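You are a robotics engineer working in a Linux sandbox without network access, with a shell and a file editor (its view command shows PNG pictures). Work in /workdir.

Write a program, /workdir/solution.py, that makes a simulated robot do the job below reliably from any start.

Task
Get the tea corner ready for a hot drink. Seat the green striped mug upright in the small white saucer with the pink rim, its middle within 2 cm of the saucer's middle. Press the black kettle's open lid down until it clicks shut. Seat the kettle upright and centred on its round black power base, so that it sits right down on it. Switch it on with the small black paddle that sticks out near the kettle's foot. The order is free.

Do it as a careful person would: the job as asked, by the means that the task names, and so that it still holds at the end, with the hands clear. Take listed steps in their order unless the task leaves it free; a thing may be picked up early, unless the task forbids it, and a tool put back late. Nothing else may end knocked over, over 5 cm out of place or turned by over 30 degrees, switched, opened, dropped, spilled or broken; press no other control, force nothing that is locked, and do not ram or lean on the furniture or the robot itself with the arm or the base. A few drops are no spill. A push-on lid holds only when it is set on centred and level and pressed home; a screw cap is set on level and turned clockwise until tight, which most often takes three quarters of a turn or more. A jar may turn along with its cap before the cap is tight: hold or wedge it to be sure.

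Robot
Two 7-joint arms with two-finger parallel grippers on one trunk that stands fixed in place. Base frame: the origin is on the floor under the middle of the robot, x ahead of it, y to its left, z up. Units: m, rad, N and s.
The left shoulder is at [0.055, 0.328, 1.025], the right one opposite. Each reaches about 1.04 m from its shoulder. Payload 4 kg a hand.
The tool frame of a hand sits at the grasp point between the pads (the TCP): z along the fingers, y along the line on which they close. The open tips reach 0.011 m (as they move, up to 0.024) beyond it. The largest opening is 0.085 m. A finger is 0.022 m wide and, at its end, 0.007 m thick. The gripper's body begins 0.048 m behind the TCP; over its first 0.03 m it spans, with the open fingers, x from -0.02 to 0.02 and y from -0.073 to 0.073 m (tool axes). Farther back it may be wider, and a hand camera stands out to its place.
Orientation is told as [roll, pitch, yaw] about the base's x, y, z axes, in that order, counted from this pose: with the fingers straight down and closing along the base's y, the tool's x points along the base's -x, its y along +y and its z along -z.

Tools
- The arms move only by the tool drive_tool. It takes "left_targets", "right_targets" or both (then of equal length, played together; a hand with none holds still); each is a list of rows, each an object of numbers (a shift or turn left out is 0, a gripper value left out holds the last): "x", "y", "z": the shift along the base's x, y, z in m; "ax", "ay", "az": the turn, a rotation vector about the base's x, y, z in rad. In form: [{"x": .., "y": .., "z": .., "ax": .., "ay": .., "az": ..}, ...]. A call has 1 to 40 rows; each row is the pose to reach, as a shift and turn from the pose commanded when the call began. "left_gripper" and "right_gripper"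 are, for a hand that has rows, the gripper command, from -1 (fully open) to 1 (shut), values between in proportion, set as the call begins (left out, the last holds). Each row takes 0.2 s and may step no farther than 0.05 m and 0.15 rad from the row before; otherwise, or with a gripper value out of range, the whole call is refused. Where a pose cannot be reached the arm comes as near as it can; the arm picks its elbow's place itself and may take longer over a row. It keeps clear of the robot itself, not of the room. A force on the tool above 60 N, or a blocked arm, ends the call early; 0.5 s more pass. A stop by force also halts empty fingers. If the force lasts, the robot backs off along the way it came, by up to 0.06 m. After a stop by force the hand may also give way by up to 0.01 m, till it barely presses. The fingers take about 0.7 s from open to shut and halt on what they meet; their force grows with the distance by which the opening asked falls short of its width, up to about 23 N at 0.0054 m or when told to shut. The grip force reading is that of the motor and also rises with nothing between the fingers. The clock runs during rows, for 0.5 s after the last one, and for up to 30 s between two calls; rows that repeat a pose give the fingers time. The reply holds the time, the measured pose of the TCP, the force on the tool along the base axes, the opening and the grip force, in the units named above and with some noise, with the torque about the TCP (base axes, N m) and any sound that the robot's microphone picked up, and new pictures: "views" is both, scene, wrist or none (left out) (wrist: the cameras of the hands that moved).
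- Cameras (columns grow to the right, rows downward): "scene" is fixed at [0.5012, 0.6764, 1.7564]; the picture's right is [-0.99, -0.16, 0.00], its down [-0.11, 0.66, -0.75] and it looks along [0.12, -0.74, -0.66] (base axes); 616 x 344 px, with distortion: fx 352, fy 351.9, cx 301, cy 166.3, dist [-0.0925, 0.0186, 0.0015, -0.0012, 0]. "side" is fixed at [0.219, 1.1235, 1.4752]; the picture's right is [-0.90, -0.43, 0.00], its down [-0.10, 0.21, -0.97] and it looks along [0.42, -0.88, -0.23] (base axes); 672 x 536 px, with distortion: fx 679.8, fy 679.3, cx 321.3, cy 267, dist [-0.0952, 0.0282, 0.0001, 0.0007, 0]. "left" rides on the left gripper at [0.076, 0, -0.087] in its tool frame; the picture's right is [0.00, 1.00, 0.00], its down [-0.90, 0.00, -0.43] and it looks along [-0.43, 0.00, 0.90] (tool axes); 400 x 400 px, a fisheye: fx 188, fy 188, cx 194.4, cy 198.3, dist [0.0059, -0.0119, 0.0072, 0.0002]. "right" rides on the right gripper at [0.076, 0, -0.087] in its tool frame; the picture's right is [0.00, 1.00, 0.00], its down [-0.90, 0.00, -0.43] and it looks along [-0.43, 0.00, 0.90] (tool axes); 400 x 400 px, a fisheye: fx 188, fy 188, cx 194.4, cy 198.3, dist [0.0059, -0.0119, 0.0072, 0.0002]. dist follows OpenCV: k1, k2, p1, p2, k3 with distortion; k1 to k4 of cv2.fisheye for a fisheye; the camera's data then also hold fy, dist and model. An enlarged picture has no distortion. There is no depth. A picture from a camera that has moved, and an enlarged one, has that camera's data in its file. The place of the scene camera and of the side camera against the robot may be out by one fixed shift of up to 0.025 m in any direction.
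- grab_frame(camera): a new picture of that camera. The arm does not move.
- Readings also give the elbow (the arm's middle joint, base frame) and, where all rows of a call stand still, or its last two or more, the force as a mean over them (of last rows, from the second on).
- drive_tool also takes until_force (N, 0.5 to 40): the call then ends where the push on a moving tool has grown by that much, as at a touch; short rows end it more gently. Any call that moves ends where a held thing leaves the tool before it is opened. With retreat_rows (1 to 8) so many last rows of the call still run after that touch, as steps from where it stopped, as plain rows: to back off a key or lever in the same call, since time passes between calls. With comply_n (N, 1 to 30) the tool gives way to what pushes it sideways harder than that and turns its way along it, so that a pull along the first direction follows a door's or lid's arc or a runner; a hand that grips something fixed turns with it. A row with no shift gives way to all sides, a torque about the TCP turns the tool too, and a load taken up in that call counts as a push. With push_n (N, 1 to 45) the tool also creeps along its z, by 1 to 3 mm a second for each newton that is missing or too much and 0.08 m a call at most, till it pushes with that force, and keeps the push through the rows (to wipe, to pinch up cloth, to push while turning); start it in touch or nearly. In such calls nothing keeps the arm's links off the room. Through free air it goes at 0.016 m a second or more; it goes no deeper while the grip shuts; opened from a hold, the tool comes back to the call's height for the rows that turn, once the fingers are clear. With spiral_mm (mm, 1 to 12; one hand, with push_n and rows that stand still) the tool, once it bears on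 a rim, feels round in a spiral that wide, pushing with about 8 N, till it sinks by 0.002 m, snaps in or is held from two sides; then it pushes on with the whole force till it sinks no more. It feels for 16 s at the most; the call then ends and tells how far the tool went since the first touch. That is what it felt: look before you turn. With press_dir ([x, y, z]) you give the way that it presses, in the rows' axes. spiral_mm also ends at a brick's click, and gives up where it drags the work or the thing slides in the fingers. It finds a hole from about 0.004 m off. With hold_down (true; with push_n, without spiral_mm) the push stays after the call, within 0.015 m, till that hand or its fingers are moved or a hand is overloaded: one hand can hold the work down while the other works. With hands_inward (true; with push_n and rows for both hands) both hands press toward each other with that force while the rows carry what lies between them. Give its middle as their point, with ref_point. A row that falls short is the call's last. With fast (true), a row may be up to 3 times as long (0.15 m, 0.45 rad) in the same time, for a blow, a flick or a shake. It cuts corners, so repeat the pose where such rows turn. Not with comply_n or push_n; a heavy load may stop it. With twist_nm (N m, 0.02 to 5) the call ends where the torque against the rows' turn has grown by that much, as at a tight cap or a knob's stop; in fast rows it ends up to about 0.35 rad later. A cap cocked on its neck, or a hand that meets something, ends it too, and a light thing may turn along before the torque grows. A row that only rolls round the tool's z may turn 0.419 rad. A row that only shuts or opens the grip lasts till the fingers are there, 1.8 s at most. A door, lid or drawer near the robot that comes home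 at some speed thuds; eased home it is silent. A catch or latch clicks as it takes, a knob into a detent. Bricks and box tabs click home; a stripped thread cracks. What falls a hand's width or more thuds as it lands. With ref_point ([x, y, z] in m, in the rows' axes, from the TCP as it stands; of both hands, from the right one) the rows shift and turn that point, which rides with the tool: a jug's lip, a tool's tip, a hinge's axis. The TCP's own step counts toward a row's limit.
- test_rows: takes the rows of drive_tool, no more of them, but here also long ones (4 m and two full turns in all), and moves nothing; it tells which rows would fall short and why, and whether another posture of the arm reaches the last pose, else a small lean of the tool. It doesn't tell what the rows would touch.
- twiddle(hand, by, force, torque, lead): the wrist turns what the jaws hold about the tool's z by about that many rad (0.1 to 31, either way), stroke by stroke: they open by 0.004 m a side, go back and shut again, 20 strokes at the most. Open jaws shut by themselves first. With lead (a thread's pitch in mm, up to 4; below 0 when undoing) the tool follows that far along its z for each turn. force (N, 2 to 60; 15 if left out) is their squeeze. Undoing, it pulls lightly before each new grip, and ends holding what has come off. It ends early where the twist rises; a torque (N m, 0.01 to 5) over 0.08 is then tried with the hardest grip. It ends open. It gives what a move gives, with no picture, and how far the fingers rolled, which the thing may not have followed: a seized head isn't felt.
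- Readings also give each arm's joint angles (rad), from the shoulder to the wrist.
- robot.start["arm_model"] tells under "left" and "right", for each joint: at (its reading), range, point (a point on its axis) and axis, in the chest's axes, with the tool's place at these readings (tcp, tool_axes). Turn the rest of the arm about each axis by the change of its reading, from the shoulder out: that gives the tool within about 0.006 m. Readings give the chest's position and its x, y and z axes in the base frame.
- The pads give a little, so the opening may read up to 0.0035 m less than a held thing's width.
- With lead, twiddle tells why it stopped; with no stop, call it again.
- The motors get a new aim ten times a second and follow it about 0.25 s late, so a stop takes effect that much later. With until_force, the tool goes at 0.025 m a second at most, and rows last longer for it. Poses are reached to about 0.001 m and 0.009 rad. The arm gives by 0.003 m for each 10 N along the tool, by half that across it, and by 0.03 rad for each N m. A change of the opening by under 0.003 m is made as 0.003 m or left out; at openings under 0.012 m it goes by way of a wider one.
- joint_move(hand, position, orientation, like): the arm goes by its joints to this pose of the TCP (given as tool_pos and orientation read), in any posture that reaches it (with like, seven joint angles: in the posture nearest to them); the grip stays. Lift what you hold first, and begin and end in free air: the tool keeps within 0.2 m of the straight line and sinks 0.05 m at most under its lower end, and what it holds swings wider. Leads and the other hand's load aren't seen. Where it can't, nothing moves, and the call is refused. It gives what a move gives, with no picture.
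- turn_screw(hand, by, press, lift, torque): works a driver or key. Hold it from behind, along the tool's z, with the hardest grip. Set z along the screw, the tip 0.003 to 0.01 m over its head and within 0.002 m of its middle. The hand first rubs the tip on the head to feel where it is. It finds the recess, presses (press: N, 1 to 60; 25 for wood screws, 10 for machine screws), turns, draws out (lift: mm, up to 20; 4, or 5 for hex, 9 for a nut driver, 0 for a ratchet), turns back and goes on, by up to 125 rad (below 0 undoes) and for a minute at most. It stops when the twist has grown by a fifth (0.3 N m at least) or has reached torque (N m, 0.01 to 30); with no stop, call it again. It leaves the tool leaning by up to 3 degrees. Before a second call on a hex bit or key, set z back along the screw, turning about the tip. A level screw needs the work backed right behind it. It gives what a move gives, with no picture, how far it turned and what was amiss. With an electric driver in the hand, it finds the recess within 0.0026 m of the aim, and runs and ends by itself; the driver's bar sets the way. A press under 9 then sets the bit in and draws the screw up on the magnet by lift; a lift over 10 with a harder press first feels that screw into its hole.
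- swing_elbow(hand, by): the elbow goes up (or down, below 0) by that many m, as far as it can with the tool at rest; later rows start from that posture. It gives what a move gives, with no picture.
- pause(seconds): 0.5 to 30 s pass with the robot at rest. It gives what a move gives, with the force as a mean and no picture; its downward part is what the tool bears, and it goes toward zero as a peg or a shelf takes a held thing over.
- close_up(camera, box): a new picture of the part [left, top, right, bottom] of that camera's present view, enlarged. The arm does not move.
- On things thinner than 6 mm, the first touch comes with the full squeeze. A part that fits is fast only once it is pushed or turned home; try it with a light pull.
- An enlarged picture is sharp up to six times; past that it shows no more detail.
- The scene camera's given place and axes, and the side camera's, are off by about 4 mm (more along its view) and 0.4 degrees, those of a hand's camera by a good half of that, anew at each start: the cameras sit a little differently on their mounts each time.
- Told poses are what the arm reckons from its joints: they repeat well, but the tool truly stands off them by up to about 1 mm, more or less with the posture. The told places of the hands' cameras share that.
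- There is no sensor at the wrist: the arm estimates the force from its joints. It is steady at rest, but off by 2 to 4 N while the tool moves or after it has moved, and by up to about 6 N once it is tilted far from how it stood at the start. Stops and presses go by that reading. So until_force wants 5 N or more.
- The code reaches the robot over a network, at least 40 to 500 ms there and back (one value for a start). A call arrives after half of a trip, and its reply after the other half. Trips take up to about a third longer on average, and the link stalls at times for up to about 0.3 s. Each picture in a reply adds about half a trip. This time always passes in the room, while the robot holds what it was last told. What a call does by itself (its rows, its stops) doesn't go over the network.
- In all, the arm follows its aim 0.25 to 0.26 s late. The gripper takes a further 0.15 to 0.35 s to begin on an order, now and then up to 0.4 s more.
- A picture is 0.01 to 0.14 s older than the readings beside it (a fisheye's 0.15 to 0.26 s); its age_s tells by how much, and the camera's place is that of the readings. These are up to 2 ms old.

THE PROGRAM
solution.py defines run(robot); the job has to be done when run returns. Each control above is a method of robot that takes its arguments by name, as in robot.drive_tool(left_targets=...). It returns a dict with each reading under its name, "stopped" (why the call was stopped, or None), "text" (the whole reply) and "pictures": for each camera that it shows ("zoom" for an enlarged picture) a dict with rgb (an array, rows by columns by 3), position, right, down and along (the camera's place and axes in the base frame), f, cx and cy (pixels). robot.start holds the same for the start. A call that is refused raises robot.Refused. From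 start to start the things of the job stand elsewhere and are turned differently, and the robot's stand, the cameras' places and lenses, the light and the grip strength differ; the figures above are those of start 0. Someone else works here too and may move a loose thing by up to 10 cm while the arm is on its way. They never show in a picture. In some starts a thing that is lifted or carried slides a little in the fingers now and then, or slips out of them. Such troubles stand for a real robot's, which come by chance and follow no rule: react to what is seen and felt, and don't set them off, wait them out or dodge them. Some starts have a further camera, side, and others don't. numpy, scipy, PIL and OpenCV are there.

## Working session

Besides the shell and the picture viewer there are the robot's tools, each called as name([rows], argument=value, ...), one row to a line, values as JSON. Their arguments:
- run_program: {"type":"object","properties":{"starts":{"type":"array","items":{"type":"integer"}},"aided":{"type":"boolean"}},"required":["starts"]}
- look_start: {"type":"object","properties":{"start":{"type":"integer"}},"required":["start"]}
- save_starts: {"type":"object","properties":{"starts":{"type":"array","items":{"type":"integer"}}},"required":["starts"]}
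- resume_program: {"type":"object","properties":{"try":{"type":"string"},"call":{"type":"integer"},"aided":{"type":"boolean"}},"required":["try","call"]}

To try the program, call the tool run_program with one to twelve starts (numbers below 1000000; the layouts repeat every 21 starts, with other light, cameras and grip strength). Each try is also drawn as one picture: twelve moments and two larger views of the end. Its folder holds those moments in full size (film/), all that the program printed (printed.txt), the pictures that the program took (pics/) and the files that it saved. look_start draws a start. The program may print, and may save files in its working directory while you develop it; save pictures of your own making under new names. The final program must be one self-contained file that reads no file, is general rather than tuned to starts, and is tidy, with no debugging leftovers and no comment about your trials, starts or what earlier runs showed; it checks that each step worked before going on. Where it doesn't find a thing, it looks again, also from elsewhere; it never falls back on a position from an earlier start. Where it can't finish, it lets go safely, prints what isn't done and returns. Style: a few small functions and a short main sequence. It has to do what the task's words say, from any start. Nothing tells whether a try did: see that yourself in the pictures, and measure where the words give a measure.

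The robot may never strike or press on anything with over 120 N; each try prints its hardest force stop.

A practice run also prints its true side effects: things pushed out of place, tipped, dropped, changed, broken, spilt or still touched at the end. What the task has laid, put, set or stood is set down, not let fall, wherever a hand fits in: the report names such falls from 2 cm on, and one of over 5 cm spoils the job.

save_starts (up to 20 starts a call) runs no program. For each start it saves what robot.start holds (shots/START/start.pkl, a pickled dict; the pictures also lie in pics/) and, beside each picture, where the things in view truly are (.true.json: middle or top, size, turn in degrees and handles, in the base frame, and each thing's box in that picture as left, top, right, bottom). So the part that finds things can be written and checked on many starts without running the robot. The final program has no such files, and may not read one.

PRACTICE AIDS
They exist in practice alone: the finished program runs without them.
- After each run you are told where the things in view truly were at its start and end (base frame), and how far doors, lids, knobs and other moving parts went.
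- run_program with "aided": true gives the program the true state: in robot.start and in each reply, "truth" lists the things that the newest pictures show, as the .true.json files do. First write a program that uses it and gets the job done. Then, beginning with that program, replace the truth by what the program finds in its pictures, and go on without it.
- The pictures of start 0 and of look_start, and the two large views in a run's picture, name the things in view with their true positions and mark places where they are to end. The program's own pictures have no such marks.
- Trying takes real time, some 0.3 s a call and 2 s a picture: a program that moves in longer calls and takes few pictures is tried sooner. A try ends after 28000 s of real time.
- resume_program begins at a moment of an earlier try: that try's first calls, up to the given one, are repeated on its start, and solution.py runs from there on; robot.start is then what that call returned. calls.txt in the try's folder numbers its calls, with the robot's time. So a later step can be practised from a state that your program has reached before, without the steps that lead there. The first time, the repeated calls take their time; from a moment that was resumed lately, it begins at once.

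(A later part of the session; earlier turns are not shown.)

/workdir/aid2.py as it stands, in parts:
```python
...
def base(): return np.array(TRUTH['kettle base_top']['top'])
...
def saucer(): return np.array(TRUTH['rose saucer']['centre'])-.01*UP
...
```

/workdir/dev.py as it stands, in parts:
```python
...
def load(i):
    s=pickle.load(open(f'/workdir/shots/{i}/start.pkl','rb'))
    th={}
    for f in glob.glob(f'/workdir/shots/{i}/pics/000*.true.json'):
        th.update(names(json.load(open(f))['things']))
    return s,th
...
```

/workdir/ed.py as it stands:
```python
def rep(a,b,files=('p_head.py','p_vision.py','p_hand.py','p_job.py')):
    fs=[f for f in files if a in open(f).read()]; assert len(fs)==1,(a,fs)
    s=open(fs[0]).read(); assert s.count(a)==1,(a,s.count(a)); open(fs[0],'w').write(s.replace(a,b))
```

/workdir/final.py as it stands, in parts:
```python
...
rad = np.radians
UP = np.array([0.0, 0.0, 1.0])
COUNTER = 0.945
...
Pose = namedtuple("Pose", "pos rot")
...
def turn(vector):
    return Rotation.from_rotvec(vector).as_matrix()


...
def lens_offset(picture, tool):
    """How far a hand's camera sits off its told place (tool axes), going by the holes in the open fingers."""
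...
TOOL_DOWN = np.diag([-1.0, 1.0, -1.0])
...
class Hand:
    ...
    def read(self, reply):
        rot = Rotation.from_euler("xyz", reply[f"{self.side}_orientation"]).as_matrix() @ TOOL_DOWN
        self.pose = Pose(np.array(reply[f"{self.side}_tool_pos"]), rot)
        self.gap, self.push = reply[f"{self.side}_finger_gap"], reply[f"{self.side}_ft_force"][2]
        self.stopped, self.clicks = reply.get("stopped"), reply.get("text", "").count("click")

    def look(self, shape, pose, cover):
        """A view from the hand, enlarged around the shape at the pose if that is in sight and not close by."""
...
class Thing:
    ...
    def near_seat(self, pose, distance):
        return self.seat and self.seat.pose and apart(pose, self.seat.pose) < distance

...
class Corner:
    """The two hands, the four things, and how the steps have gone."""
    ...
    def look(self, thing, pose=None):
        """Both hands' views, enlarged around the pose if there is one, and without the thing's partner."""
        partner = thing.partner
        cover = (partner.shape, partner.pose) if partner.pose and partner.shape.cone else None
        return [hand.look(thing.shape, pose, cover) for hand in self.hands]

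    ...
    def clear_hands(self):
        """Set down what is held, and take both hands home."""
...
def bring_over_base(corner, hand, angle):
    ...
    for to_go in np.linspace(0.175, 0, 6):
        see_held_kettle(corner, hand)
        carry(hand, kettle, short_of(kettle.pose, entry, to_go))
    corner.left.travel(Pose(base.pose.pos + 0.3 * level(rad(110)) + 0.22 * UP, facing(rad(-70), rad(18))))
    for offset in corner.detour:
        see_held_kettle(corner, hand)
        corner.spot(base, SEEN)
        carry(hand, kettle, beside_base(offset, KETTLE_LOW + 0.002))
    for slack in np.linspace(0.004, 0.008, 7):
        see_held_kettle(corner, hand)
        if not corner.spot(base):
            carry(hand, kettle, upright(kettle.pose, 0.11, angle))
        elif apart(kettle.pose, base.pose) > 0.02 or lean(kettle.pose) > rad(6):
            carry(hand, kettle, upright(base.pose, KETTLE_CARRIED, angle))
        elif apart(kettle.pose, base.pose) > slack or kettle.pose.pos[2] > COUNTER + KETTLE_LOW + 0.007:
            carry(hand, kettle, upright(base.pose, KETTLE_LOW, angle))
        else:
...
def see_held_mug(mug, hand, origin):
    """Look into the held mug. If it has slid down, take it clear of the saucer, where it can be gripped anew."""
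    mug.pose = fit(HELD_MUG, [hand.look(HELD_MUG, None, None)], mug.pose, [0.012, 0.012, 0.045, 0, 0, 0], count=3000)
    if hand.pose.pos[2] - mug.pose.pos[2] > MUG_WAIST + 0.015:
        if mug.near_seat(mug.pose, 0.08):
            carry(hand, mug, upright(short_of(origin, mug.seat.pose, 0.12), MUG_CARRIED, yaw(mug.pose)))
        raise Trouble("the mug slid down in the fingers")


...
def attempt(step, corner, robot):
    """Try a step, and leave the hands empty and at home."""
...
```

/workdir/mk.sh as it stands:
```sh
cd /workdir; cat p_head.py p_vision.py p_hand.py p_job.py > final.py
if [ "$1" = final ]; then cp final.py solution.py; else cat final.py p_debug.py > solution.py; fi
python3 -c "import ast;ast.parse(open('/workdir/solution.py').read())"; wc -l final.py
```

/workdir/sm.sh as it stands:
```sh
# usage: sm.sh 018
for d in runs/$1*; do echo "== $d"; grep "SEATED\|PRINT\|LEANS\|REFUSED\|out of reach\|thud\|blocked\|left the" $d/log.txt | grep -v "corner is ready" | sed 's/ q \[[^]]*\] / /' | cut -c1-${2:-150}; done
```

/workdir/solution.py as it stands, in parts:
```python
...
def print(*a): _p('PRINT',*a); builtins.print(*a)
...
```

View /workdir/v/a.png

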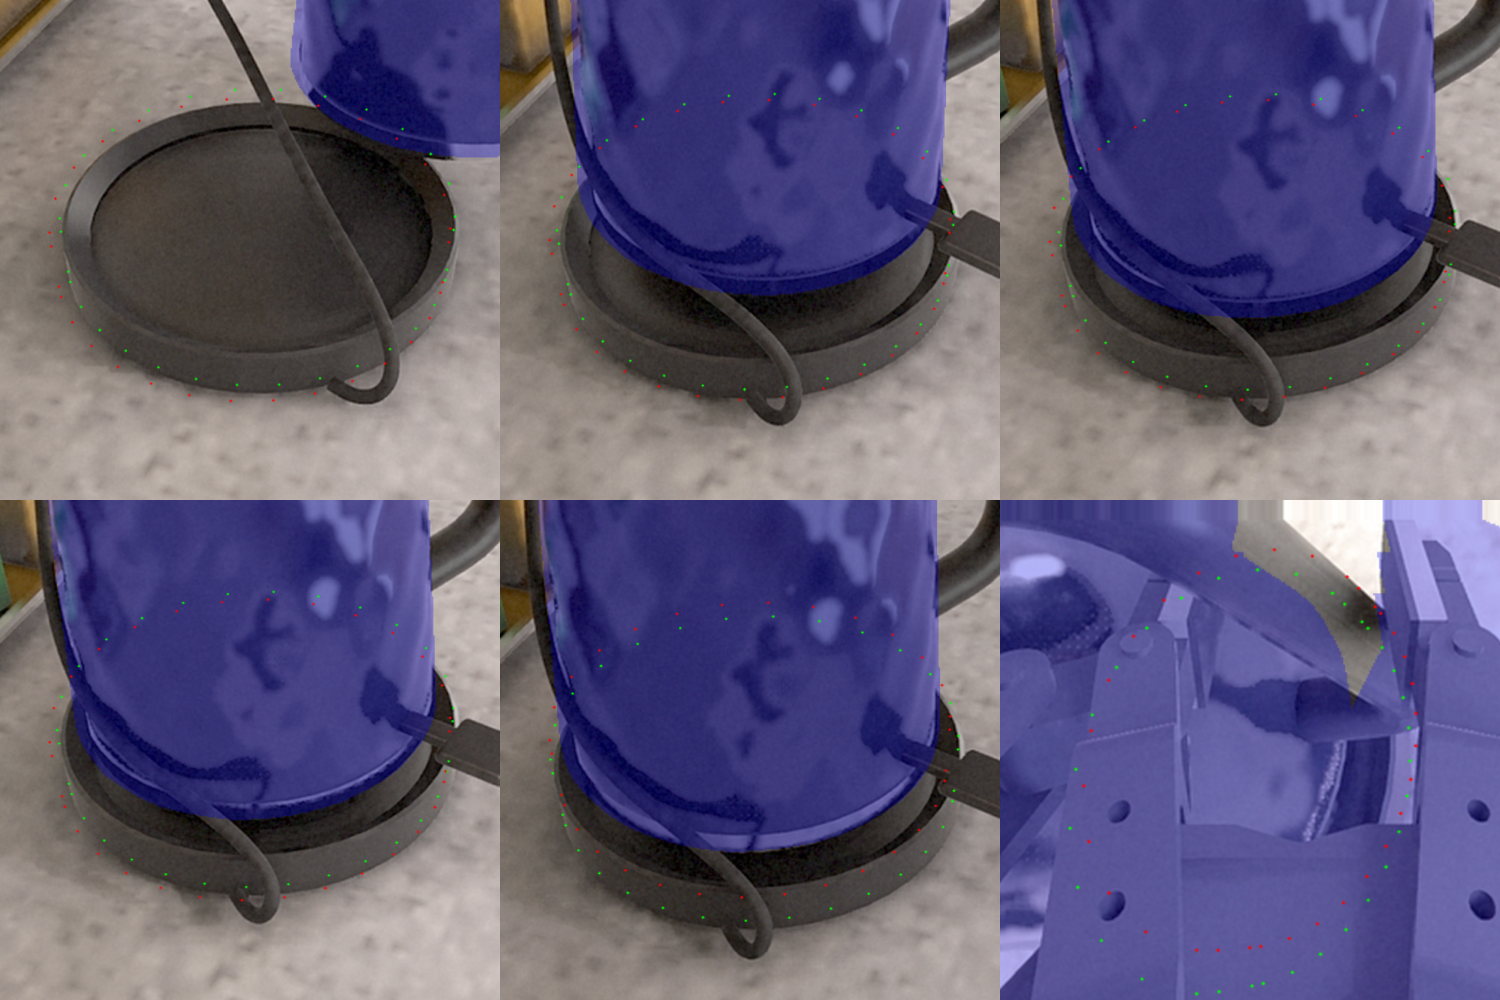

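```bash
cd /workdir && cat > w6.py <<'E'
from ed import rep
rep('''        """Both hands' views, enlarged around the pose if there is one, and without the thing's partner."""
        partner = thing.partner
''','''        """The hands' views, enlarged around the pose if there is one, and without the thing's partner.

        The hand that holds the kettle has no sight of the base.
        """
        partner, hands = thing.partner, [self.left] if thing is self.base and self.right.holding else self.hands
''')
rep("return [hand.look(thing.shape, pose, cover) for hand in self.hands]","return [hand.look(thing.shape, pose, cover) for hand in hands]")
rep("for slack in np.linspace(0.004, 0.008, 7):","for slack in np.geomspace(0.003, 0.02, 7):")
rep('''    """Look into the held mug. If it has slid down, take it clear of the saucer, where it can be gripped anew."""
''','''    """Look into the held mug. If it has slid down, it is to be set down and gripped anew.

    While it still hangs it is first taken clear of the saucer's rim. Once it has landed, the hold is too poor for that.
    """
''')
rep("        if mug.near_seat(mug.pose, 0.08):\n","        if mug.near_seat(mug.pose, 0.08) and mug.pose.pos[2] > COUNTER + 0.011:\n")
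E
python3 w6.py && sh mk.sh && awk 'length>120' final.py; cat probe.py; sed -n 170,178p runs/045_start205/calls.txt | cut -c1-200; tail -30 runs/042_start128/solution.py
```

```text
809 final.py

ASK=0.030
def run(robot):
    s=robot.start
    s['pictures']={'right':robot.grab_frame(camera='right')['pictures']['right']}
    h=Hand(robot,'right')
    out=open('log.txt','w'); d=h.drive; rd=h.read; last={}
    def read(r): rd(r); last['g']=r['right_grasp_force']
    h.read=read
    def show():
        T={t['name']+('_top' if 'top' in t else ''):t for t in robot.grab_frame(camera='scene')['truth']}; k=T['kettle']
        print(h.pose.pos.round(3),'Fz',h.push,'gap',h.gap,'grip',last.get('g'),h.stopped and h.stopped[:70],'| K',k['centre'],k['yaw'],'tilt',k['tilt'],k['foot_top_z'],'handle in tool',((k['handles'][0]-h.pose.pos)@h.pose.rot*1000).round(0),file=out,flush=True)
    def drive(*a,**k): d(*a,**k); show()
    h.drive=drive; show()
    h.drive([[0]]*7,gap=ASK)
    h.move(*[raised(h.pose,z) for z in np.linspace(.0084,.042,5)],step=.016)
    p=h.pose
    for i in range(3):
        h.move(Pose(p.pos+[.01,-.1,0],p.rot),step=.016); h.move(p,step=.016)
170 256.7 s grab_frame
171 258.7 s drive_tool
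172 259.0 s grab_frame
173 260.9 s drive_tool
174 261.2 s grab_frame
175 262.9 s drive_tool
176 267.9 s drive_tool
177 270.2 s drive_tool
178 272.4 s drive_tool
        print(f"{step.__doc__}: {trouble}.")
    corner.clear_hands()


def run(robot):
    corner = Corner(robot)
    corner.clear_hands()
    while pending := [step for step in STEPS if step not in corner.done and corner.tries[step] < MOST_TRIES]:
        attempt(pending[0], corner, robot)
    undone = [step.__doc__ for step in STEPS if step not in corner.done]
    print("Not done: " + "; ".join(undone) + "." if undone else "The tea corner is ready.")

ASK=0.030
def run(robot):
    s=robot.start
    s['pictures']={'right':robot.grab_frame(camera='right')['pictures']['right']}
    h=Hand(robot,'right')
    out=open('log.txt','w'); d=h.drive; rd=h.read; last={}
    def read(r): rd(r); last['g']=r['right_grasp_force']
    h.read=read
    def show():
        T={t['name']+('_top' if 'top' in t else ''):t for t in robot.grab_frame(camera='scene')['truth']}; k=T['kettle']
        print(h.pose.pos.round(3),'Fz',h.push,'gap',h.gap,'grip',last.get('g'),h.stopped and h.stopped[:70],'| K',k['centre'],k['yaw'],'tilt',k['tilt'],k['foot_top_z'],'handle in tool',((k['handles'][0]-h.pose.pos)@h.pose.rot*1000).round(0),file=out,flush=True)
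    def drive(*a,**k): d(*a,**k); show()
    h.drive=drive; show()
    h.drive([[0]]*7,gap=ASK)
    h.move(*[raised(h.pose,z) for z in np.linspace(.0084,.042,5)],step=.016)
    p=h.pose
    for i in range(3):
        h.move(Pose(p.pos+[.01,-.1,0],p.rot),step=.016); h.move(p,step=.016)
```

```bash
cd /workdir && python3 - <<'E'
import pickle,glob,numpy as np
s=pickle.load(open(sorted(glob.glob('shots/*/start.pkl'))[0],'rb')); m=s['arm_model']['left']; print({k:m[k] for k in('at','tcp','tool_axes')}, s['left_tool_pos'], s['left_joint angles'])
E
cat > probe2.py <<'E'

def run(robot):
    s=robot.start
    s['pictures']={side:robot.grab_frame(camera=side)['pictures'][side] for side in ('left','right')}
    c=Corner(robot); c.left.holding=True
    for h in c.hands:
        m=s['arm_model'][h.side]
        if not np.allclose(m['at'],s[h.side+'_joint angles'],atol=.01):
            print('model is of the first start'); h.start_pose=Pose(np.array(m['tcp'])+s['chest position'],TOOL_DOWN)
    def show(): print([t for t in robot.grab_frame(camera='scene')['truth'] if t['name'] in('green mug','rose saucer')])
    show(); c.clear_hands(); show()
    for h in c.hands: h.lens_offset=lens_offset(robot.grab_frame(camera=h.side)['pictures'][h.side],h.pose)
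    while seat_mug not in c.done and c.tries[seat_mug]<3: attempt(seat_mug,c,robot); show()
E
cat final.py probe2.py > solution.py
```

```text
{'at': [-1.89333, -0.34383, -1.36781, 1.56748, -0.33772, 1.63991, -2.62742], 'tcp': [0.374, 0.3352, 0.1047], 'tool_axes': [[-1.0, 0.0013, -0.0018], [0.0013, 1.0, 0.0006], [0.0018, 0.0006, -1.0]]} [0.3739, 0.3354, 1.1296] [-1.894, -0.344, -1.368, 1.567, -0.339, 1.641, -2.627]
```

resume_program(try="045_start205", call=174, aided=true)

```text
start 205: the program ran to its end; ended at 568 s after 173 calls; force stops 0; side effects: rose saucer was pushed out of place; picture: runs/046_start205/film.png
truly, at the start (base frame, m): green mug middle [0.794, 0.398, 0.993], turned 180.0 degrees; rose saucer middle [0.857, 0.19, 0.955], turned 30.0 degrees; kettle lid middle [0.624, -0.019, 1.209], turned to 81.9 degrees (shut 0.0, open 82.0); kettle middle [0.641, -0.004, 1.047], turned -139.0 degrees; kettle base top [0.776, -0.26, 0.962], turned 12.0 degrees; kettle switch middle [0.562, 0.051, 0.967], turned to -0.0 degrees (shut 0.0, open 14.0); kettle base middle [0.776, -0.26, 0.956], turned 82.0 degrees
truly, at the end (base frame, m): green mug middle [0.829, 0.269, 0.994], turned 143.0 degrees; rose saucer middle [0.854, 0.198, 0.969], turned 27.0 degrees; kettle lid middle [0.806, -0.262, 1.17], turned to -0.0 degrees (shut 0.0, open 82.0); kettle middle [0.789, -0.28, 1.063], turned -133.0 degrees; kettle base top [0.806, -0.255, 0.962], turned -10.0 degrees; kettle switch middle [0.704, -0.235, 0.983], turned to 0.0 degrees (shut 0.0, open 14.0)
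truly, parts that move: kettle lid turns from 0 (shut) to 82 (open) degrees: 81.9 at the start, -0 to 81.9 on the way, -0 at the end; kettle switch turns from 0 (shut) to 14 (open) degrees: -0 at the start, -0 to -0 on the way, 0 at the end; pull-out table slides from 0 (shut) to 340 (open) mm: 0 at the start, 0 to 0 on the way, 0 at the end; strip lamp switch turns from 0 (shut) to 18 (open) degrees: 0 at the start, 0 to 0 on the way, 0 at the end; odds drawer slides from 0 (shut) to 350 (open) mm: 0 at the start, 0 to 0 on the way, 0 at the end; egg cup drawer slides from 0 (shut) to 350 (open) mm: 0 at the start, 0 to 0 on the way, 0 at the end; tea box lid turns from 0 (shut) to 92 (open) degrees: -0 at the start, -0 to -0 on the way, -0 at the end; bread bin lid turns from 0 (shut) to 78 (open) degrees: -0 at the start, -0 to -0 on the way, -0 at the end
model is of the first start
model is of the first start
[{'name': 'green mug', 'centre': [0.828, 0.265, 0.996], 'size': [0.117, 0.076, 0.095], 'yaw': 142.0, 'tilt': 9, 'foot_top_z': [0.939, 1.053], 'handles': [[0.79, 0.295, 0.997]]}, {'name': 'rose saucer', 'centre': [0.854, 0.198, 0.969], 'size': [0.106, 0.101, 0.02], 'yaw': 27.0, 'tilt': 34, 'foot_top_z': [0.927, 1.011]}]
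[{'name': 'green mug', 'centre': [0.829, 0.269, 0.994], 'size': [0.117, 0.076, 0.095], 'yaw': 143.0, 'tilt': 13, 'foot_top_z': [0.932, 1.055], 'handles': [[0.791, 0.299, 0.993]]}, {'name': 'rose saucer', 'centre': [0.854, 0.198, 0.969], 'size': [0.106, 0.101, 0.02], 'yaw': 27.0, 'tilt': 34, 'foot_top_z': [0.926, 1.013]}]
Seat the mug in the saucer: the mug can't be found.
[{'name': 'green mug', 'centre': [0.829, 0.269, 0.994], 'size': [0.117, 0.076, 0.095], 'yaw': 143.0, 'tilt': 13, 'foot_top_z': [0.932, 1.055], 'handles': [[0.791, 0.299, 0.993]]}, {'name': 'rose saucer', 'centre': [0.854, 0.198, 0.969], 'size': [0.106, 0.101, 0.02], 'yaw': 27.0, 'tilt': 34, 'foot_top_z': [0.926, 1.013]}]
Seat the mug in the saucer: the mug can't be found.
[{'name': 'green mug', 'centre': [0.829, 0.269, 0.994], 'size': [0.117, 0.076, 0.095], 'yaw': 143.0, 'tilt': 13, 'foot_top_z': [0.932, 1.055], 'handles': [[0.791, 0.299, 0.993]]}, {'name': 'rose saucer', 'centre': [0.854, 0.198, 0.969], 'size': [0.106, 0.101, 0.02], 'yaw': 27.0, 'tilt': 34, 'foot_top_z': [0.926, 1.013]}]
Seat the mug in the saucer: the mug can't be found.
[{'name': 'green mug', 'centre': [0.829, 0.269, 0.994], 'size': [0.117, 0.076, 0.095], 'yaw': 143.0, 'tilt': 13, 'foot_top_z': [0.932, 1.055], 'handles': [[0.791, 0.299, 0.993]]}, {'name': 'rose saucer', 'centre': [0.854, 0.198, 0.969], 'size': [0.106, 0.101, 0.02], 'yaw': 27.0, 'tilt': 34, 'foot_top_z': [0.926, 1.013]}]
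```

```bash
cd /workdir && python3 - <<'E'
s=open('probe2.py').read()
s=s.replace("    show(); c.clear_hands(); show()\n","    c.mug.pose=Pose(np.array([.841,.258,.947]),turn(UP*rad(142))); c.saucer.pose=Pose(np.array([.858,.19,.945]),np.eye(3))\n    c.tries[seat_mug]=1\n    show(); c.clear_hands(); show()\n")
s=s.replace("c.tries[seat_mug]<3","c.tries[seat_mug]<4")
s=s.replace("def run(robot):","def _run(robot):")
open('probe2.py','w').write(s)
E
cat final.py p_debug.py probe2.py > solution.py; python3 -c "import ast;ast.parse(open('/workdir/solution.py').read())"; ls runs/046_start205/pics | head -12
```

```text
204_left.json
204_left.png
205_left.json
205_left.png
206_right.json
206_right.png
207_scene.json
207_scene.png
214_scene.json
214_scene.png
215_left.json
215_left.png
```

resume_program(try="045_start205", call=174, aided=true)

```text
start 205: the program ran to its end; ended at 343 s after 66 calls; force stops 0; side effects: none; picture: runs/047_start205/film.png
truly, at the start (base frame, m): green mug middle [0.794, 0.398, 0.993], turned 180.0 degrees; rose saucer middle [0.857, 0.19, 0.955], turned 30.0 degrees; kettle lid middle [0.624, -0.019, 1.209], turned to 81.9 degrees (shut 0.0, open 82.0); kettle middle [0.641, -0.004, 1.047], turned -139.0 degrees; kettle base top [0.776, -0.26, 0.962], turned 12.0 degrees; kettle switch middle [0.562, 0.051, 0.967], turned to -0.0 degrees (shut 0.0, open 14.0); kettle base middle [0.776, -0.26, 0.956], turned 82.0 degrees
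truly, at the end (base frame, m): green mug middle [0.846, 0.204, 1.0], turned 126.0 degrees; rose saucer middle [0.857, 0.188, 0.955], turned 30.0 degrees; kettle lid middle [0.806, -0.262, 1.17], turned to -0.0 degrees (shut 0.0, open 82.0); kettle middle [0.789, -0.28, 1.063], turned -133.0 degrees; kettle base top [0.806, -0.255, 0.962], turned -10.0 degrees; kettle switch middle [0.704, -0.235, 0.983], turned to 0.0 degrees (shut 0.0, open 14.0)
truly, parts that move: kettle lid turns from 0 (shut) to 82 (open) degrees: 81.9 at the start, -0 to 81.9 on the way, -0 at the end; kettle switch turns from 0 (shut) to 14 (open) degrees: -0 at the start, -0 to -0 on the way, 0 at the end; pull-out table slides from 0 (shut) to 340 (open) mm: 0 at the start, 0 to 0 on the way, 0 at the end; odds drawer slides from 0 (shut) to 350 (open) mm: 0 at the start, 0 to 0 on the way, 0 at the end; bread bin lid turns from 0 (shut) to 78 (open) degrees: -0 at the start, -0 to -0 on the way, -0 at the end; strip lamp switch turns from 0 (shut) to 18 (open) degrees: 0 at the start, 0 to 0 on the way, 0 at the end
model is of the first start
model is of the first start
[{'name': 'green mug', 'centre': [0.828, 0.265, 0.996], 'size': [0.117, 0.076, 0.095], 'yaw': 142.0, 'tilt': 9, 'foot_top_z': [0.939, 1.053], 'handles': [[0.79, 0.295, 0.997]]}, {'name': 'rose saucer', 'centre': [0.854, 0.198, 0.969], 'size': [0.106, 0.101, 0.02], 'yaw': 27.0, 'tilt': 34, 'foot_top_z': [0.927, 1.011]}]
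[{'name': 'green mug', 'centre': [0.829, 0.269, 0.994], 'size': [0.117, 0.076, 0.095], 'yaw': 142.0, 'tilt': 13, 'foot_top_z': [0.932, 1.055], 'handles': [[0.791, 0.299, 0.993]]}, {'name': 'rose saucer', 'centre': [0.854, 0.198, 0.97], 'size': [0.106, 0.101, 0.02], 'yaw': 27.0, 'tilt': 34, 'foot_top_z': [0.926, 1.013]}]
[{'name': 'green mug', 'centre': [0.846, 0.204, 1.0], 'size': [0.117, 0.076, 0.095], 'yaw': 126.0, 'tilt': 0, 'foot_top_z': [0.952, 1.048], 'handles': [[0.818, 0.242, 1.009]]}, {'name': 'rose saucer', 'centre': [0.857, 0.188, 0.955], 'size': [0.106, 0.101, 0.02], 'yaw': 30.0, 'tilt': 0, 'foot_top_z': [0.945, 0.965]}]
```

View /workdir/runs/046_start205/film.png

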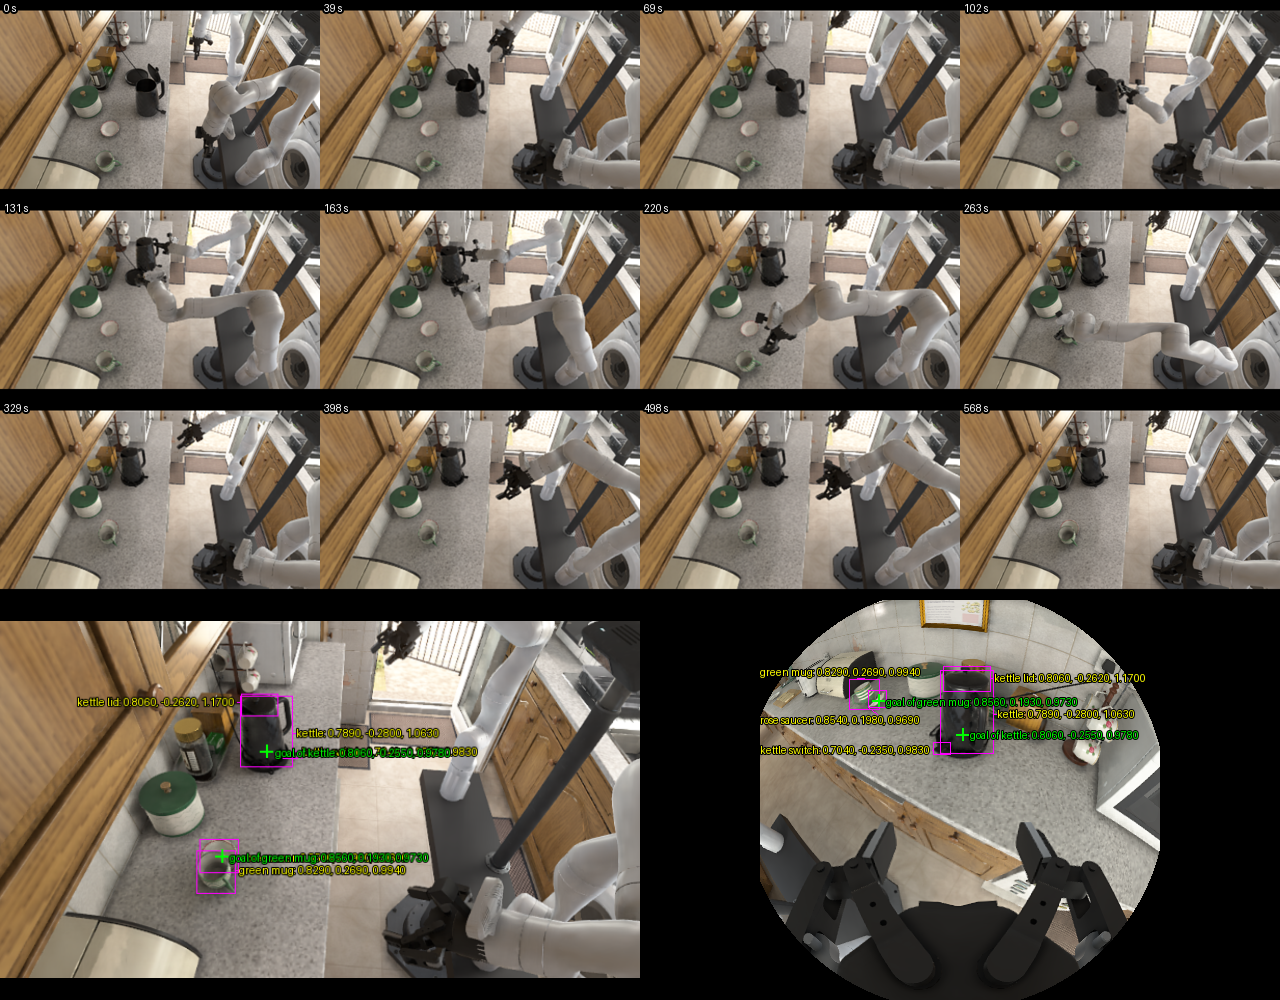

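```bash
cd /workdir && grep "V \|PRINT\|SEATED\|grasp" runs/047_start205/log.txt | sed 's/ q \[[^]]*\] / /' | cut -c1-170 | head -32
```

```text
0 PRINT model is of the first start
0 PRINT model is of the first start
0 PRINT [{'name': 'green mug', 'centre': [0.828, 0.265, 0.996], 'size': [0.117, 0.076, 0.095], 'yaw': 142.0, 'tilt': 9, 'foot_top_z': [0.939, 1.053], 'handles': [[0.79, 0
276 PRINT [{'name': 'green mug', 'centre': [0.829, 0.269, 0.994], 'size': [0.117, 0.076, 0.095], 'yaw': 142.0, 'tilt': 13, 'foot_top_z': [0.932, 1.055], 'handles': [[0.79
276   V find near #14 mug [0.852 0.26  0.945] yaw 146 lean 0.0 M0.46 0.52z 0.33z ERR [ 7.  4. -1.] [0. 0. 4.] tilt 13
276   V LEANS #14 mug [0.858 0.244 0.948] yaw 144 lean 14.5 M0.68 0.79z 0.45z ERR [ 12. -13.   2.] [-13.  -7.   1.] tilt 13
276   V spot near #16 saucer [0.899 0.18  0.945] yaw -146 lean 0.0 M0.24 0.48z 0.01z ERR [ 45. -18.   0.]
276   V spot wide #18 saucer [0.956 0.097 0.945] yaw -150 lean 0.0 M0.10 0.18 0.01 ERR [ 102. -101.    0.]
276   V spot near #20 saucer [0.957 0.102 0.945] yaw 92 lean 0.0 M0.15 0.20z 0.09z ERR [103. -96.   0.]
289   V approach near #24 mug [0.841 0.264 0.952] yaw 143 lean 0.0 M0.57 0.59z 0.41z ERR [-4.  7.  6.] [0. 0. 1.] tilt 13
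289   V LEANS #24 mug [0.845 0.256 0.952] yaw 142 lean 7.9 M0.84 0.89z 0.41z ERR [ 0. -1.  6.] [-7. -4.  0.] tilt 13
293   V approach near #27 mug [0.845 0.261 0.945] yaw 146 lean 0.0 M0.55 0.57 0.30z ERR [-0.  5. -1.] [0. 0. 4.] tilt 13
293   V LEANS #27 mug [0.851 0.248 0.95 ] yaw 145 lean 13.2 M0.70 0.73 0.42z ERR [ 6. -8.  4.] [-11.  -6.   3.] tilt 13
302 #29 l d grasp [0.843 0.262 1.018] F [ 3. -2.  1.] gap 0.0787 
303   V held #31 mug [0.851 0.248 0.983] yaw 145 lean 0.0 M0.74 0.74 ERR [-1.  1.  2.] [0. 0. 2.] tilt 2 BASE 
307   V spot near #34 saucer [0.859 0.188 0.945] yaw -77 lean 0.0 M0.13 0.10z 0.16z ERR [ 2. -0.  0.]
307   V spot wide #36 saucer [0.986 0.071 0.945] yaw 42 lean 0.0 M0.11 0.12 0.05 ERR [ 129. -117.    0.]
307   V spot near #38 saucer [1.    0.075 0.945] yaw -144 lean 0.0 M0.12 0.13z 0.07z ERR [ 143. -113.    0.]
307   V held #39 mug [0.85  0.248 0.981] yaw 128 lean 0.0 M0.74 0.74 ERR [-1.  1.  2.] [0. 0. 2.] tilt 2 BASE 
312   V held #41 mug [0.85  0.248 0.981] yaw 128 lean 0.0 M0.72 0.72 ERR [-1.  1.  2.] [0. 0. 2.] tilt 2 BASE 
314   V held #43 mug [0.85  0.248 0.981] yaw 128 lean 0.0 M0.72 0.72 ERR [-1.  1.  2.] [0. 0. 2.] tilt 2 BASE 
317   V held #45 mug [0.854 0.22  0.981] yaw 128 lean 0.0 M0.64 0.64 ERR [-0.  1.  2.] [0. 0. 2.] tilt 2 BASE 
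319   V held #47 mug [0.858 0.19  0.981] yaw 128 lean 0.0 M0.69 0.69 ERR [-1.  1.  2.] [0. 0. 2.] tilt 2 BASE 
321   V spot near #50 saucer [0.867 0.197 0.945] yaw 79 lean 0.0 M0.78 0.00z 0.78z ERR [10.  9.  0.]
330   V check_seated/check_seated/find near #55 mug [0.859 0.187 0.952] yaw 128 lean 0.0 M0.75 0.79 0.45z ERR [ 1. -0.  0.] [0. 0. 2.] tilt 0
330   V check_seated/check_seated near #57 saucer [0.857 0.188 0.945] yaw -36 lean 0.0 M0.48 0.51z 0.18z ERR [0. 0. 0.]
330   V check_seated/check_seated wide #59 saucer [0.988 0.074 0.945] yaw 126 lean 0.0 M0.08 0.09 0.05 ERR [ 131. -114.    0.]
330   V check_seated/check_seated near #61 saucer [1.    0.042 0.945] yaw -113 lean 0.0 M0.18 0.18z 0.18z ERR [ 143. -146.    0.]
330   SEATED mug off 3.1 lean 0.0 TRUE off 1.2 z 7.0 lean 0.0
342 PRINT [{'name': 'green mug', 'centre': [0.846, 0.204, 1.0], 'size': [0.117, 0.076, 0.095], 'yaw': 126.0, 'tilt': 0, 'foot_top_z': [0.952, 1.048], 'handles': [[0.818, 
```

```bash
cd /workdir && python3 - <<'E'
from ed import rep
rep("leaning.pos[2] > COUNTER else pose","leaning.pos[2] > COUNTER - 0.005 else pose")
E
sh mk.sh
```

```text
809 final.py
```

run_program(starts=[163,184,205,226,289,310], aided=true)

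```text
start 163: the program ran to its end; ended at 308 s after 203 calls; force stops 0; side effects: none; picture: runs/048_start163/film.png
truly, at the start (base frame, m): green mug middle [0.794, 0.398, 0.993], turned 180.0 degrees; rose saucer middle [0.857, 0.19, 0.955], turned 30.0 degrees; kettle lid middle [0.624, -0.019, 1.209], turned to 81.9 degrees (shut 0.0, open 82.0); kettle middle [0.641, -0.004, 1.047], turned -139.0 degrees; kettle base top [0.776, -0.26, 0.962], turned 12.0 degrees; kettle switch middle [0.562, 0.051, 0.967], turned to -0.0 degrees (shut 0.0, open 14.0); kettle base middle [0.776, -0.26, 0.956], turned 82.0 degrees
truly, at the end (base frame, m): green mug middle [0.843, 0.199, 1.0], turned 145.0 degrees; rose saucer middle [0.857, 0.19, 0.955], turned 31.0 degrees; kettle lid middle [0.807, -0.258, 1.17], turned to -0.0 degrees (shut 0.0, open 82.0); kettle middle [0.79, -0.276, 1.063], turned -133.0 degrees; kettle base top [0.807, -0.253, 0.962], turned -12.0 degrees; kettle switch middle [0.706, -0.231, 0.974], turned to 14.0 degrees (shut 0.0, open 14.0)
truly, parts that move: kettle lid turns from 0 (shut) to 82 (open) degrees: 81.9 at the start, -0 to 81.9 on the way, -0 at the end; kettle switch turns from 0 (shut) to 14 (open) degrees: -0 at the start, -0 to 14 on the way, 14 at the end; pull-out table slides from 0 (shut) to 340 (open) mm: 0 at the start, 0 to 0 on the way, 0 at the end; odds drawer slides from 0 (shut) to 350 (open) mm: 0 at the start, 0 to 0 on the way, 0 at the end; egg cup drawer slides from 0 (shut) to 350 (open) mm: 0 at the start, 0 to 0 on the way, 0 at the end; tea box lid turns from 0 (shut) to 92 (open) degrees: -0 at the start, -0 to -0 on the way, -0 at the end; bread bin lid turns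 from 0 (shut) to 78 (open) degrees: -0 at the start, -0 to -0 on the way, -0 at the end; cutlery drawer slides from 0 (shut) to 350 (open) mm: 0 at the start, 0 to 0 on the way, 0 at the end
The tea corner is ready.

start 184: the program ran to its end; ended at 475 s after 273 calls; force stops 0; side effects: none; picture: runs/048_start184/film.png
truly, at the start (base frame, m): green mug middle [0.794, 0.398, 0.993], turned 180.0 degrees; rose saucer middle [0.857, 0.19, 0.955], turned 30.0 degrees; kettle lid middle [0.624, -0.019, 1.209], turned to 81.9 degrees (shut 0.0, open 82.0); kettle middle [0.641, -0.004, 1.047], turned -139.0 degrees; kettle base top [0.776, -0.26, 0.962], turned 12.0 degrees; kettle switch middle [0.562, 0.051, 0.967], turned to -0.0 degrees (shut 0.0, open 14.0); kettle base middle [0.776, -0.26, 0.956], turned 82.0 degrees
truly, at the end (base frame, m): green mug middle [0.841, 0.202, 1.0], turned 145.0 degrees; rose saucer middle [0.856, 0.191, 0.955], turned 31.0 degrees; kettle lid middle [0.809, -0.259, 1.17], turned to -0.0 degrees (shut 0.0, open 82.0); kettle middle [0.792, -0.278, 1.063], turned -131.0 degrees; kettle base top [0.81, -0.255, 0.962], turned -12.0 degrees; kettle switch middle [0.707, -0.235, 0.974], turned to 14.0 degrees (shut 0.0, open 14.0)
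truly, parts that move: kettle lid turns from 0 (shut) to 82 (open) degrees: 81.9 at the start, -0 to 81.9 on the way, -0 at the end; kettle switch turns from 0 (shut) to 14 (open) degrees: -0 at the start, -0 to 14 on the way, 14 at the end; pull-out table slides from 0 (shut) to 340 (open) mm: 0 at the start, 0 to 0 on the way, 0 at the end; odds drawer slides from 0 (shut) to 350 (open) mm: 0 at the start, 0 to 0 on the way, 0 at the end; egg cup drawer slides from 0 (shut) to 350 (open) mm: 0 at the start, 0 to 0 on the way, 0 at the end; tea box lid turns from 0 (shut) to 92 (open) degrees: -0 at the start, -0 to -0 on the way, -0 at the end; bread bin lid turns from 0 (shut) to 78 (open) degrees: -0 at the start, -0 to -0 on the way, -0 at the end; cutlery drawer slides from 0 (shut) to 350 (open) mm: 0 at the start, 0 to 0 on the way, 0 at the end
Seat the kettle on its base: the kettle does not stand in the middle of the power base.
The tea corner is ready.

start 205: the program ran to its end; ended at 301 s after 182 calls; force stops 0; side effects: none; picture: runs/048_start205/film.png
truly, at the start (base frame, m): green mug middle [0.794, 0.398, 0.993], turned 180.0 degrees; rose saucer middle [0.857, 0.19, 0.955], turned 30.0 degrees; kettle lid middle [0.624, -0.019, 1.209], turned to 81.9 degrees (shut 0.0, open 82.0); kettle middle [0.641, -0.004, 1.047], turned -139.0 degrees; kettle base top [0.776, -0.26, 0.962], turned 12.0 degrees; kettle switch middle [0.562, 0.051, 0.967], turned to -0.0 degrees (shut 0.0, open 14.0); kettle base middle [0.776, -0.26, 0.956], turned 82.0 degrees
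truly, at the end (base frame, m): green mug middle [0.841, 0.201, 1.0], turned 145.0 degrees; rose saucer middle [0.857, 0.191, 0.955], turned 30.0 degrees; kettle lid middle [0.805, -0.26, 1.17], turned to -0.0 degrees (shut 0.0, open 82.0); kettle middle [0.788, -0.279, 1.063], turned -132.0 degrees; kettle base top [0.805, -0.255, 0.962], turned -10.0 degrees; kettle switch middle [0.704, -0.235, 0.974], turned to 14.0 degrees (shut 0.0, open 14.0)
truly, parts that move: kettle lid turns from 0 (shut) to 82 (open) degrees: 81.9 at the start, -0 to 81.9 on the way, -0 at the end; kettle switch turns from 0 (shut) to 14 (open) degrees: -0 at the start, -0 to 14 on the way, 14 at the end; pull-out table slides from 0 (shut) to 340 (open) mm: 0 at the start, 0 to 0 on the way, 0 at the end; strip lamp switch turns from 0 (shut) to 18 (open) degrees: 0 at the start, 0 to 0 on the way, 0 at the end; odds drawer slides from 0 (shut) to 350 (open) mm: 0 at the start, 0 to 0 on the way, 0 at the end; egg cup drawer slides from 0 (shut) to 350 (open) mm: 0 at the start, 0 to 0 on the way, 0 at the end; tea box lid turns from 0 (shut) to 92 (open) degrees: -0 at the start, -0 to -0 on the way, -0 at the end; bread bin lid turns from 0 (shut) to 78 (open) degrees: -0 at the start, -0 to -0 on the way, -0 at the end
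The tea corner is ready.

start 226: the program ran to its end; ended at 414 s after 293 calls; force stops 0; side effects: none; picture: runs/048_start226/film.png
truly, at the start (base frame, m): green mug middle [0.794, 0.398, 0.993], turned 180.0 degrees; rose saucer middle [0.857, 0.19, 0.955], turned 30.0 degrees; kettle lid middle [0.624, -0.019, 1.209], turned to 81.9 degrees (shut 0.0, open 82.0); kettle middle [0.641, -0.004, 1.047], turned -139.0 degrees; kettle base top [0.776, -0.26, 0.962], turned 12.0 degrees; kettle switch middle [0.562, 0.051, 0.967], turned to -0.0 degrees (shut 0.0, open 14.0); kettle base middle [0.776, -0.26, 0.956], turned 82.0 degrees
truly, at the end (base frame, m): green mug middle [0.842, 0.2, 1.0], turned 146.0 degrees; rose saucer middle [0.857, 0.19, 0.955], turned 30.0 degrees; kettle lid middle [0.808, -0.259, 1.17], turned to -0.0 degrees (shut 0.0, open 82.0); kettle middle [0.79, -0.277, 1.063], turned -132.0 degrees; kettle base top [0.809, -0.254, 0.962], turned -13.0 degrees; kettle switch middle [0.706, -0.234, 0.974], turned to 14.0 degrees (shut 0.0, open 14.0)
truly, parts that move: kettle lid turns from 0 (shut) to 82 (open) degrees: 81.9 at the start, -0 to 81.9 on the way, -0 at the end; kettle switch turns from 0 (shut) to 14 (open) degrees: -0 at the start, -0 to 14 on the way, 14 at the end; pull-out table slides from 0 (shut) to 340 (open) mm: 0 at the start, 0 to 0 on the way, 0 at the end; strip lamp switch turns from 0 (shut) to 18 (open) degrees: 0 at the start, 0 to 0 on the way, 0 at the end; odds drawer slides from 0 (shut) to 350 (open) mm: 0 at the start, 0 to 0 on the way, 0 at the end; egg cup drawer slides from 0 (shut) to 350 (open) mm: 0 at the start, 0 to 0 on the way, 0 at the end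; tea box lid turns from 0 (shut) to 92 (open) degrees: -0 at the start, -0 to -0 on the way, -0 at the end; bread bin lid turns from 0 (shut) to 78 (open) degrees: -0 at the start, -0 to -0 on the way, -0 at the end
Seat the kettle on its base: the kettle does not stand in the middle of the power base.
The tea corner is ready.

start 289: the program ran to its end; ended at 387 s after 235 calls; force stops 0; side effects: none; picture: runs/048_start289/film.png
truly, at the start (base frame, m): green mug middle [0.794, 0.398, 0.993], turned 180.0 degrees; rose saucer middle [0.857, 0.19, 0.955], turned 30.0 degrees; kettle lid middle [0.624, -0.019, 1.209], turned to 81.9 degrees (shut 0.0, open 82.0); kettle middle [0.641, -0.004, 1.047], turned -139.0 degrees; kettle base top [0.776, -0.26, 0.962], turned 12.0 degrees; kettle switch middle [0.562, 0.051, 0.967], turned to -0.0 degrees (shut 0.0, open 14.0); kettle base middle [0.776, -0.26, 0.956], turned 82.0 degrees
truly, at the end (base frame, m): green mug middle [0.844, 0.204, 1.0], turned 133.0 degrees; rose saucer middle [0.857, 0.191, 0.955], turned 31.0 degrees; kettle lid middle [0.802, -0.266, 1.171], turned to -0.0 degrees (shut 0.0, open 82.0); kettle middle [0.786, -0.286, 1.064], turned -132.0 degrees; kettle base top [0.804, -0.258, 0.962], turned -8.0 degrees; kettle switch middle [0.703, -0.243, 0.973], turned to 14.0 degrees (shut 0.0, open 14.0)
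truly, parts that move: kettle lid turns from 0 (shut) to 82 (open) degrees: 81.9 at the start, -0 to 81.9 on the way, -0 at the end; kettle switch turns from 0 (shut) to 14 (open) degrees: -0 at the start, -0 to 14 on the way, 14 at the end; pull-out table slides from 0 (shut) to 340 (open) mm: 0 at the start, 0 to 0 on the way, 0 at the end; odds drawer slides from 0 (shut) to 350 (open) mm: 0 at the start, 0 to 0 on the way, 0 at the end; egg cup drawer slides from 0 (shut) to 350 (open) mm: 0 at the start, 0 to 0 on the way, 0 at the end; tea box lid turns from 0 (shut) to 92 (open) degrees: -0 at the start, -0 to -0 on the way, -0 at the end; bread bin lid turns from 0 (shut) to 78 (open) degrees: -0 at the start, -0 to -0 on the way, -0 at the end; cutlery drawer slides from 0 (shut) to 350 (open) mm: 0 at the start, 0 to 0 on the way, 0 at the end
Seat the mug in the saucer: the left hand was held up (stopped in row 8 (left hand): the force on the tool changed by as much as was asked; the commanded pose now lies on the row's line, as far along as the tool got).
Seat the mug in the saucer: the mug slid down in the fingers.
The tea corner is ready.

start 310: the program ran to its end; ended at 286 s after 190 calls; force stops 0; side effects: none; picture: runs/048_start310/film.png
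truly, at the start (base frame, m): green mug middle [0.794, 0.398, 0.993], turned 180.0 degrees; rose saucer middle [0.857, 0.19, 0.955], turned 30.0 degrees; kettle lid middle [0.624, -0.019, 1.209], turned to 81.9 degrees (shut 0.0, open 82.0); kettle middle [0.641, -0.004, 1.047], turned -139.0 degrees; kettle base top [0.776, -0.26, 0.962], turned 12.0 degrees; kettle switch middle [0.562, 0.051, 0.967], turned to -0.0 degrees (shut 0.0, open 14.0); kettle base middle [0.776, -0.26, 0.956], turned 82.0 degrees
truly, at the end (base frame, m): green mug middle [0.842, 0.201, 1.0], turned 145.0 degrees; rose saucer middle [0.857, 0.19, 0.955], turned 30.0 degrees; kettle lid middle [0.804, -0.265, 1.17], turned to -0.0 degrees (shut 0.0, open 82.0); kettle middle [0.786, -0.284, 1.063], turned -131.0 degrees; kettle base top [0.805, -0.256, 0.962], turned -9.0 degrees; kettle switch middle [0.701, -0.241, 0.974], turned to 14.0 degrees (shut 0.0, open 14.0)
truly, parts that move: kettle lid turns from 0 (shut) to 82 (open) degrees: 81.9 at the start, -0 to 81.9 on the way, -0 at the end; kettle switch turns from 0 (shut) to 14 (open) degrees: -0 at the start, -0 to 14 on the way, 14 at the end; pull-out table slides from 0 (shut) to 340 (open) mm: 0 at the start, 0 to 0 on the way, 0 at the end; odds drawer slides from 0 (shut) to 350 (open) mm: 0 at the start, 0 to 0 on the way, 0 at the end; egg cup drawer slides from 0 (shut) to 350 (open) mm: 0 at the start, 0 to 0 on the way, 0 at the end; tea box lid turns from 0 (shut) to 92 (open) degrees: -0 at the start, -0 to -0 on the way, -0 at the end; bread bin lid turns from 0 (shut) to 78 (open) degrees: -0 at the start, -0 to -0 on the way, -0 at the end; cutlery drawer slides from 0 (shut) to 350 (open) mm: 0 at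 the start, 0 to 0 on the way, 0 at the end
The tea corner is ready.
```

```bash
cd /workdir && sh sm.sh 048; for d in runs/048*; do echo $d $(grep -c "V held.*kettle" $d/log.txt) $(grep "V held.*kettle" $d/log.txt | tail -1 | sed 's/.*BASE//'); done
```

```text
== runs/048_start163
166   SEATED kettle off 5.8 lean 0.0 TRUE off 3.3 z 16.0 lean 0.0
254   SEATED mug off 1.0 lean 0.0 TRUE off 3.9 z 7.0 lean 0.0
== runs/048_start184
185   SEATED kettle off 10.3 lean 0.0 TRUE off 4.7 z 16.0 lean 0.0
185 PRINT Seat the kettle on its base: the kettle does not stand in the middle of the power base.
210   V LEANS #119 kettle [ 0.807 -0.255  0.962] yaw -133 lean 0.8 M0.52 0.66z 0.43z ERR [-2.  2.  1.] [ 0.  1. -0.]
329   SEATED kettle off 5.4 lean 0.0 TRUE off 1.5 z 16.0 lean 0.0
416   SEATED mug off 1.1 lean 0.0 TRUE off 1.9 z 7.0 lean 0.0
== runs/048_start205
169   SEATED kettle off 4.8 lean 0.0 TRUE off 3.4 z 16.0 lean 0.0
248   SEATED mug off 1.7 lean 0.0 TRUE off 1.9 z 7.0 lean 0.0
== runs/048_start226
154   SEATED kettle off 11.7 lean 0.0 TRUE off 6.1 z 17.0 lean 0.0
154 PRINT Seat the kettle on its base: the kettle does not stand in the middle of the power base.
271   SEATED kettle off 7.3 lean 0.0 TRUE off 1.5 z 16.0 lean 0.0
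365   SEATED mug off 0.3 lean 0.0 TRUE off 2.5 z 7.0 lean 0.0
== runs/048_start289
168   SEATED kettle off 6.5 lean 0.0 TRUE off 8.1 z 16.7 lean 0.9
228 PRINT Seat the mug in the saucer: the left hand was held up (stopped in row 8 (left hand): the force on the tool changed by as much as was asked; 
264 PRINT Seat the mug in the saucer: the mug slid down in the fingers.
310 #184 l d carry [0.866 0.336 1.047] F [ 2.  2. -2.] gap 0.0751 ['left hand out of reach, approached as far as the arm can: row 20 (row 20: joint 4 
332   SEATED mug off 1.8 lean 0.0 TRUE off 2.2 z 7.0 lean 0.0
== runs/048_start310
163   SEATED kettle off 3.8 lean 0.0 TRUE off 6.1 z 16.0 lean 0.0
235   SEATED mug off 1.8 lean 0.0 TRUE off 1.9 z 7.0 lean 0.0
runs/048_start163 15 {'top': [0.806, -0.254, 0.962], 'yaw': -11.0}
runs/048_start184 28 {'top': [0.81, -0.255, 0.962], 'yaw': -12.0}
runs/048_start205 14 {'top': [0.805, -0.255, 0.962], 'yaw': -9.0}
runs/048_start226 28 {'top': [0.809, -0.254, 0.962], 'yaw': -13.0}
runs/048_start289 14 {'top': [0.803, -0.258, 0.962], 'yaw': -8.0}
runs/048_start310 15 {'top': [0.804, -0.257, 0.962], 'yaw': -8.0}
```

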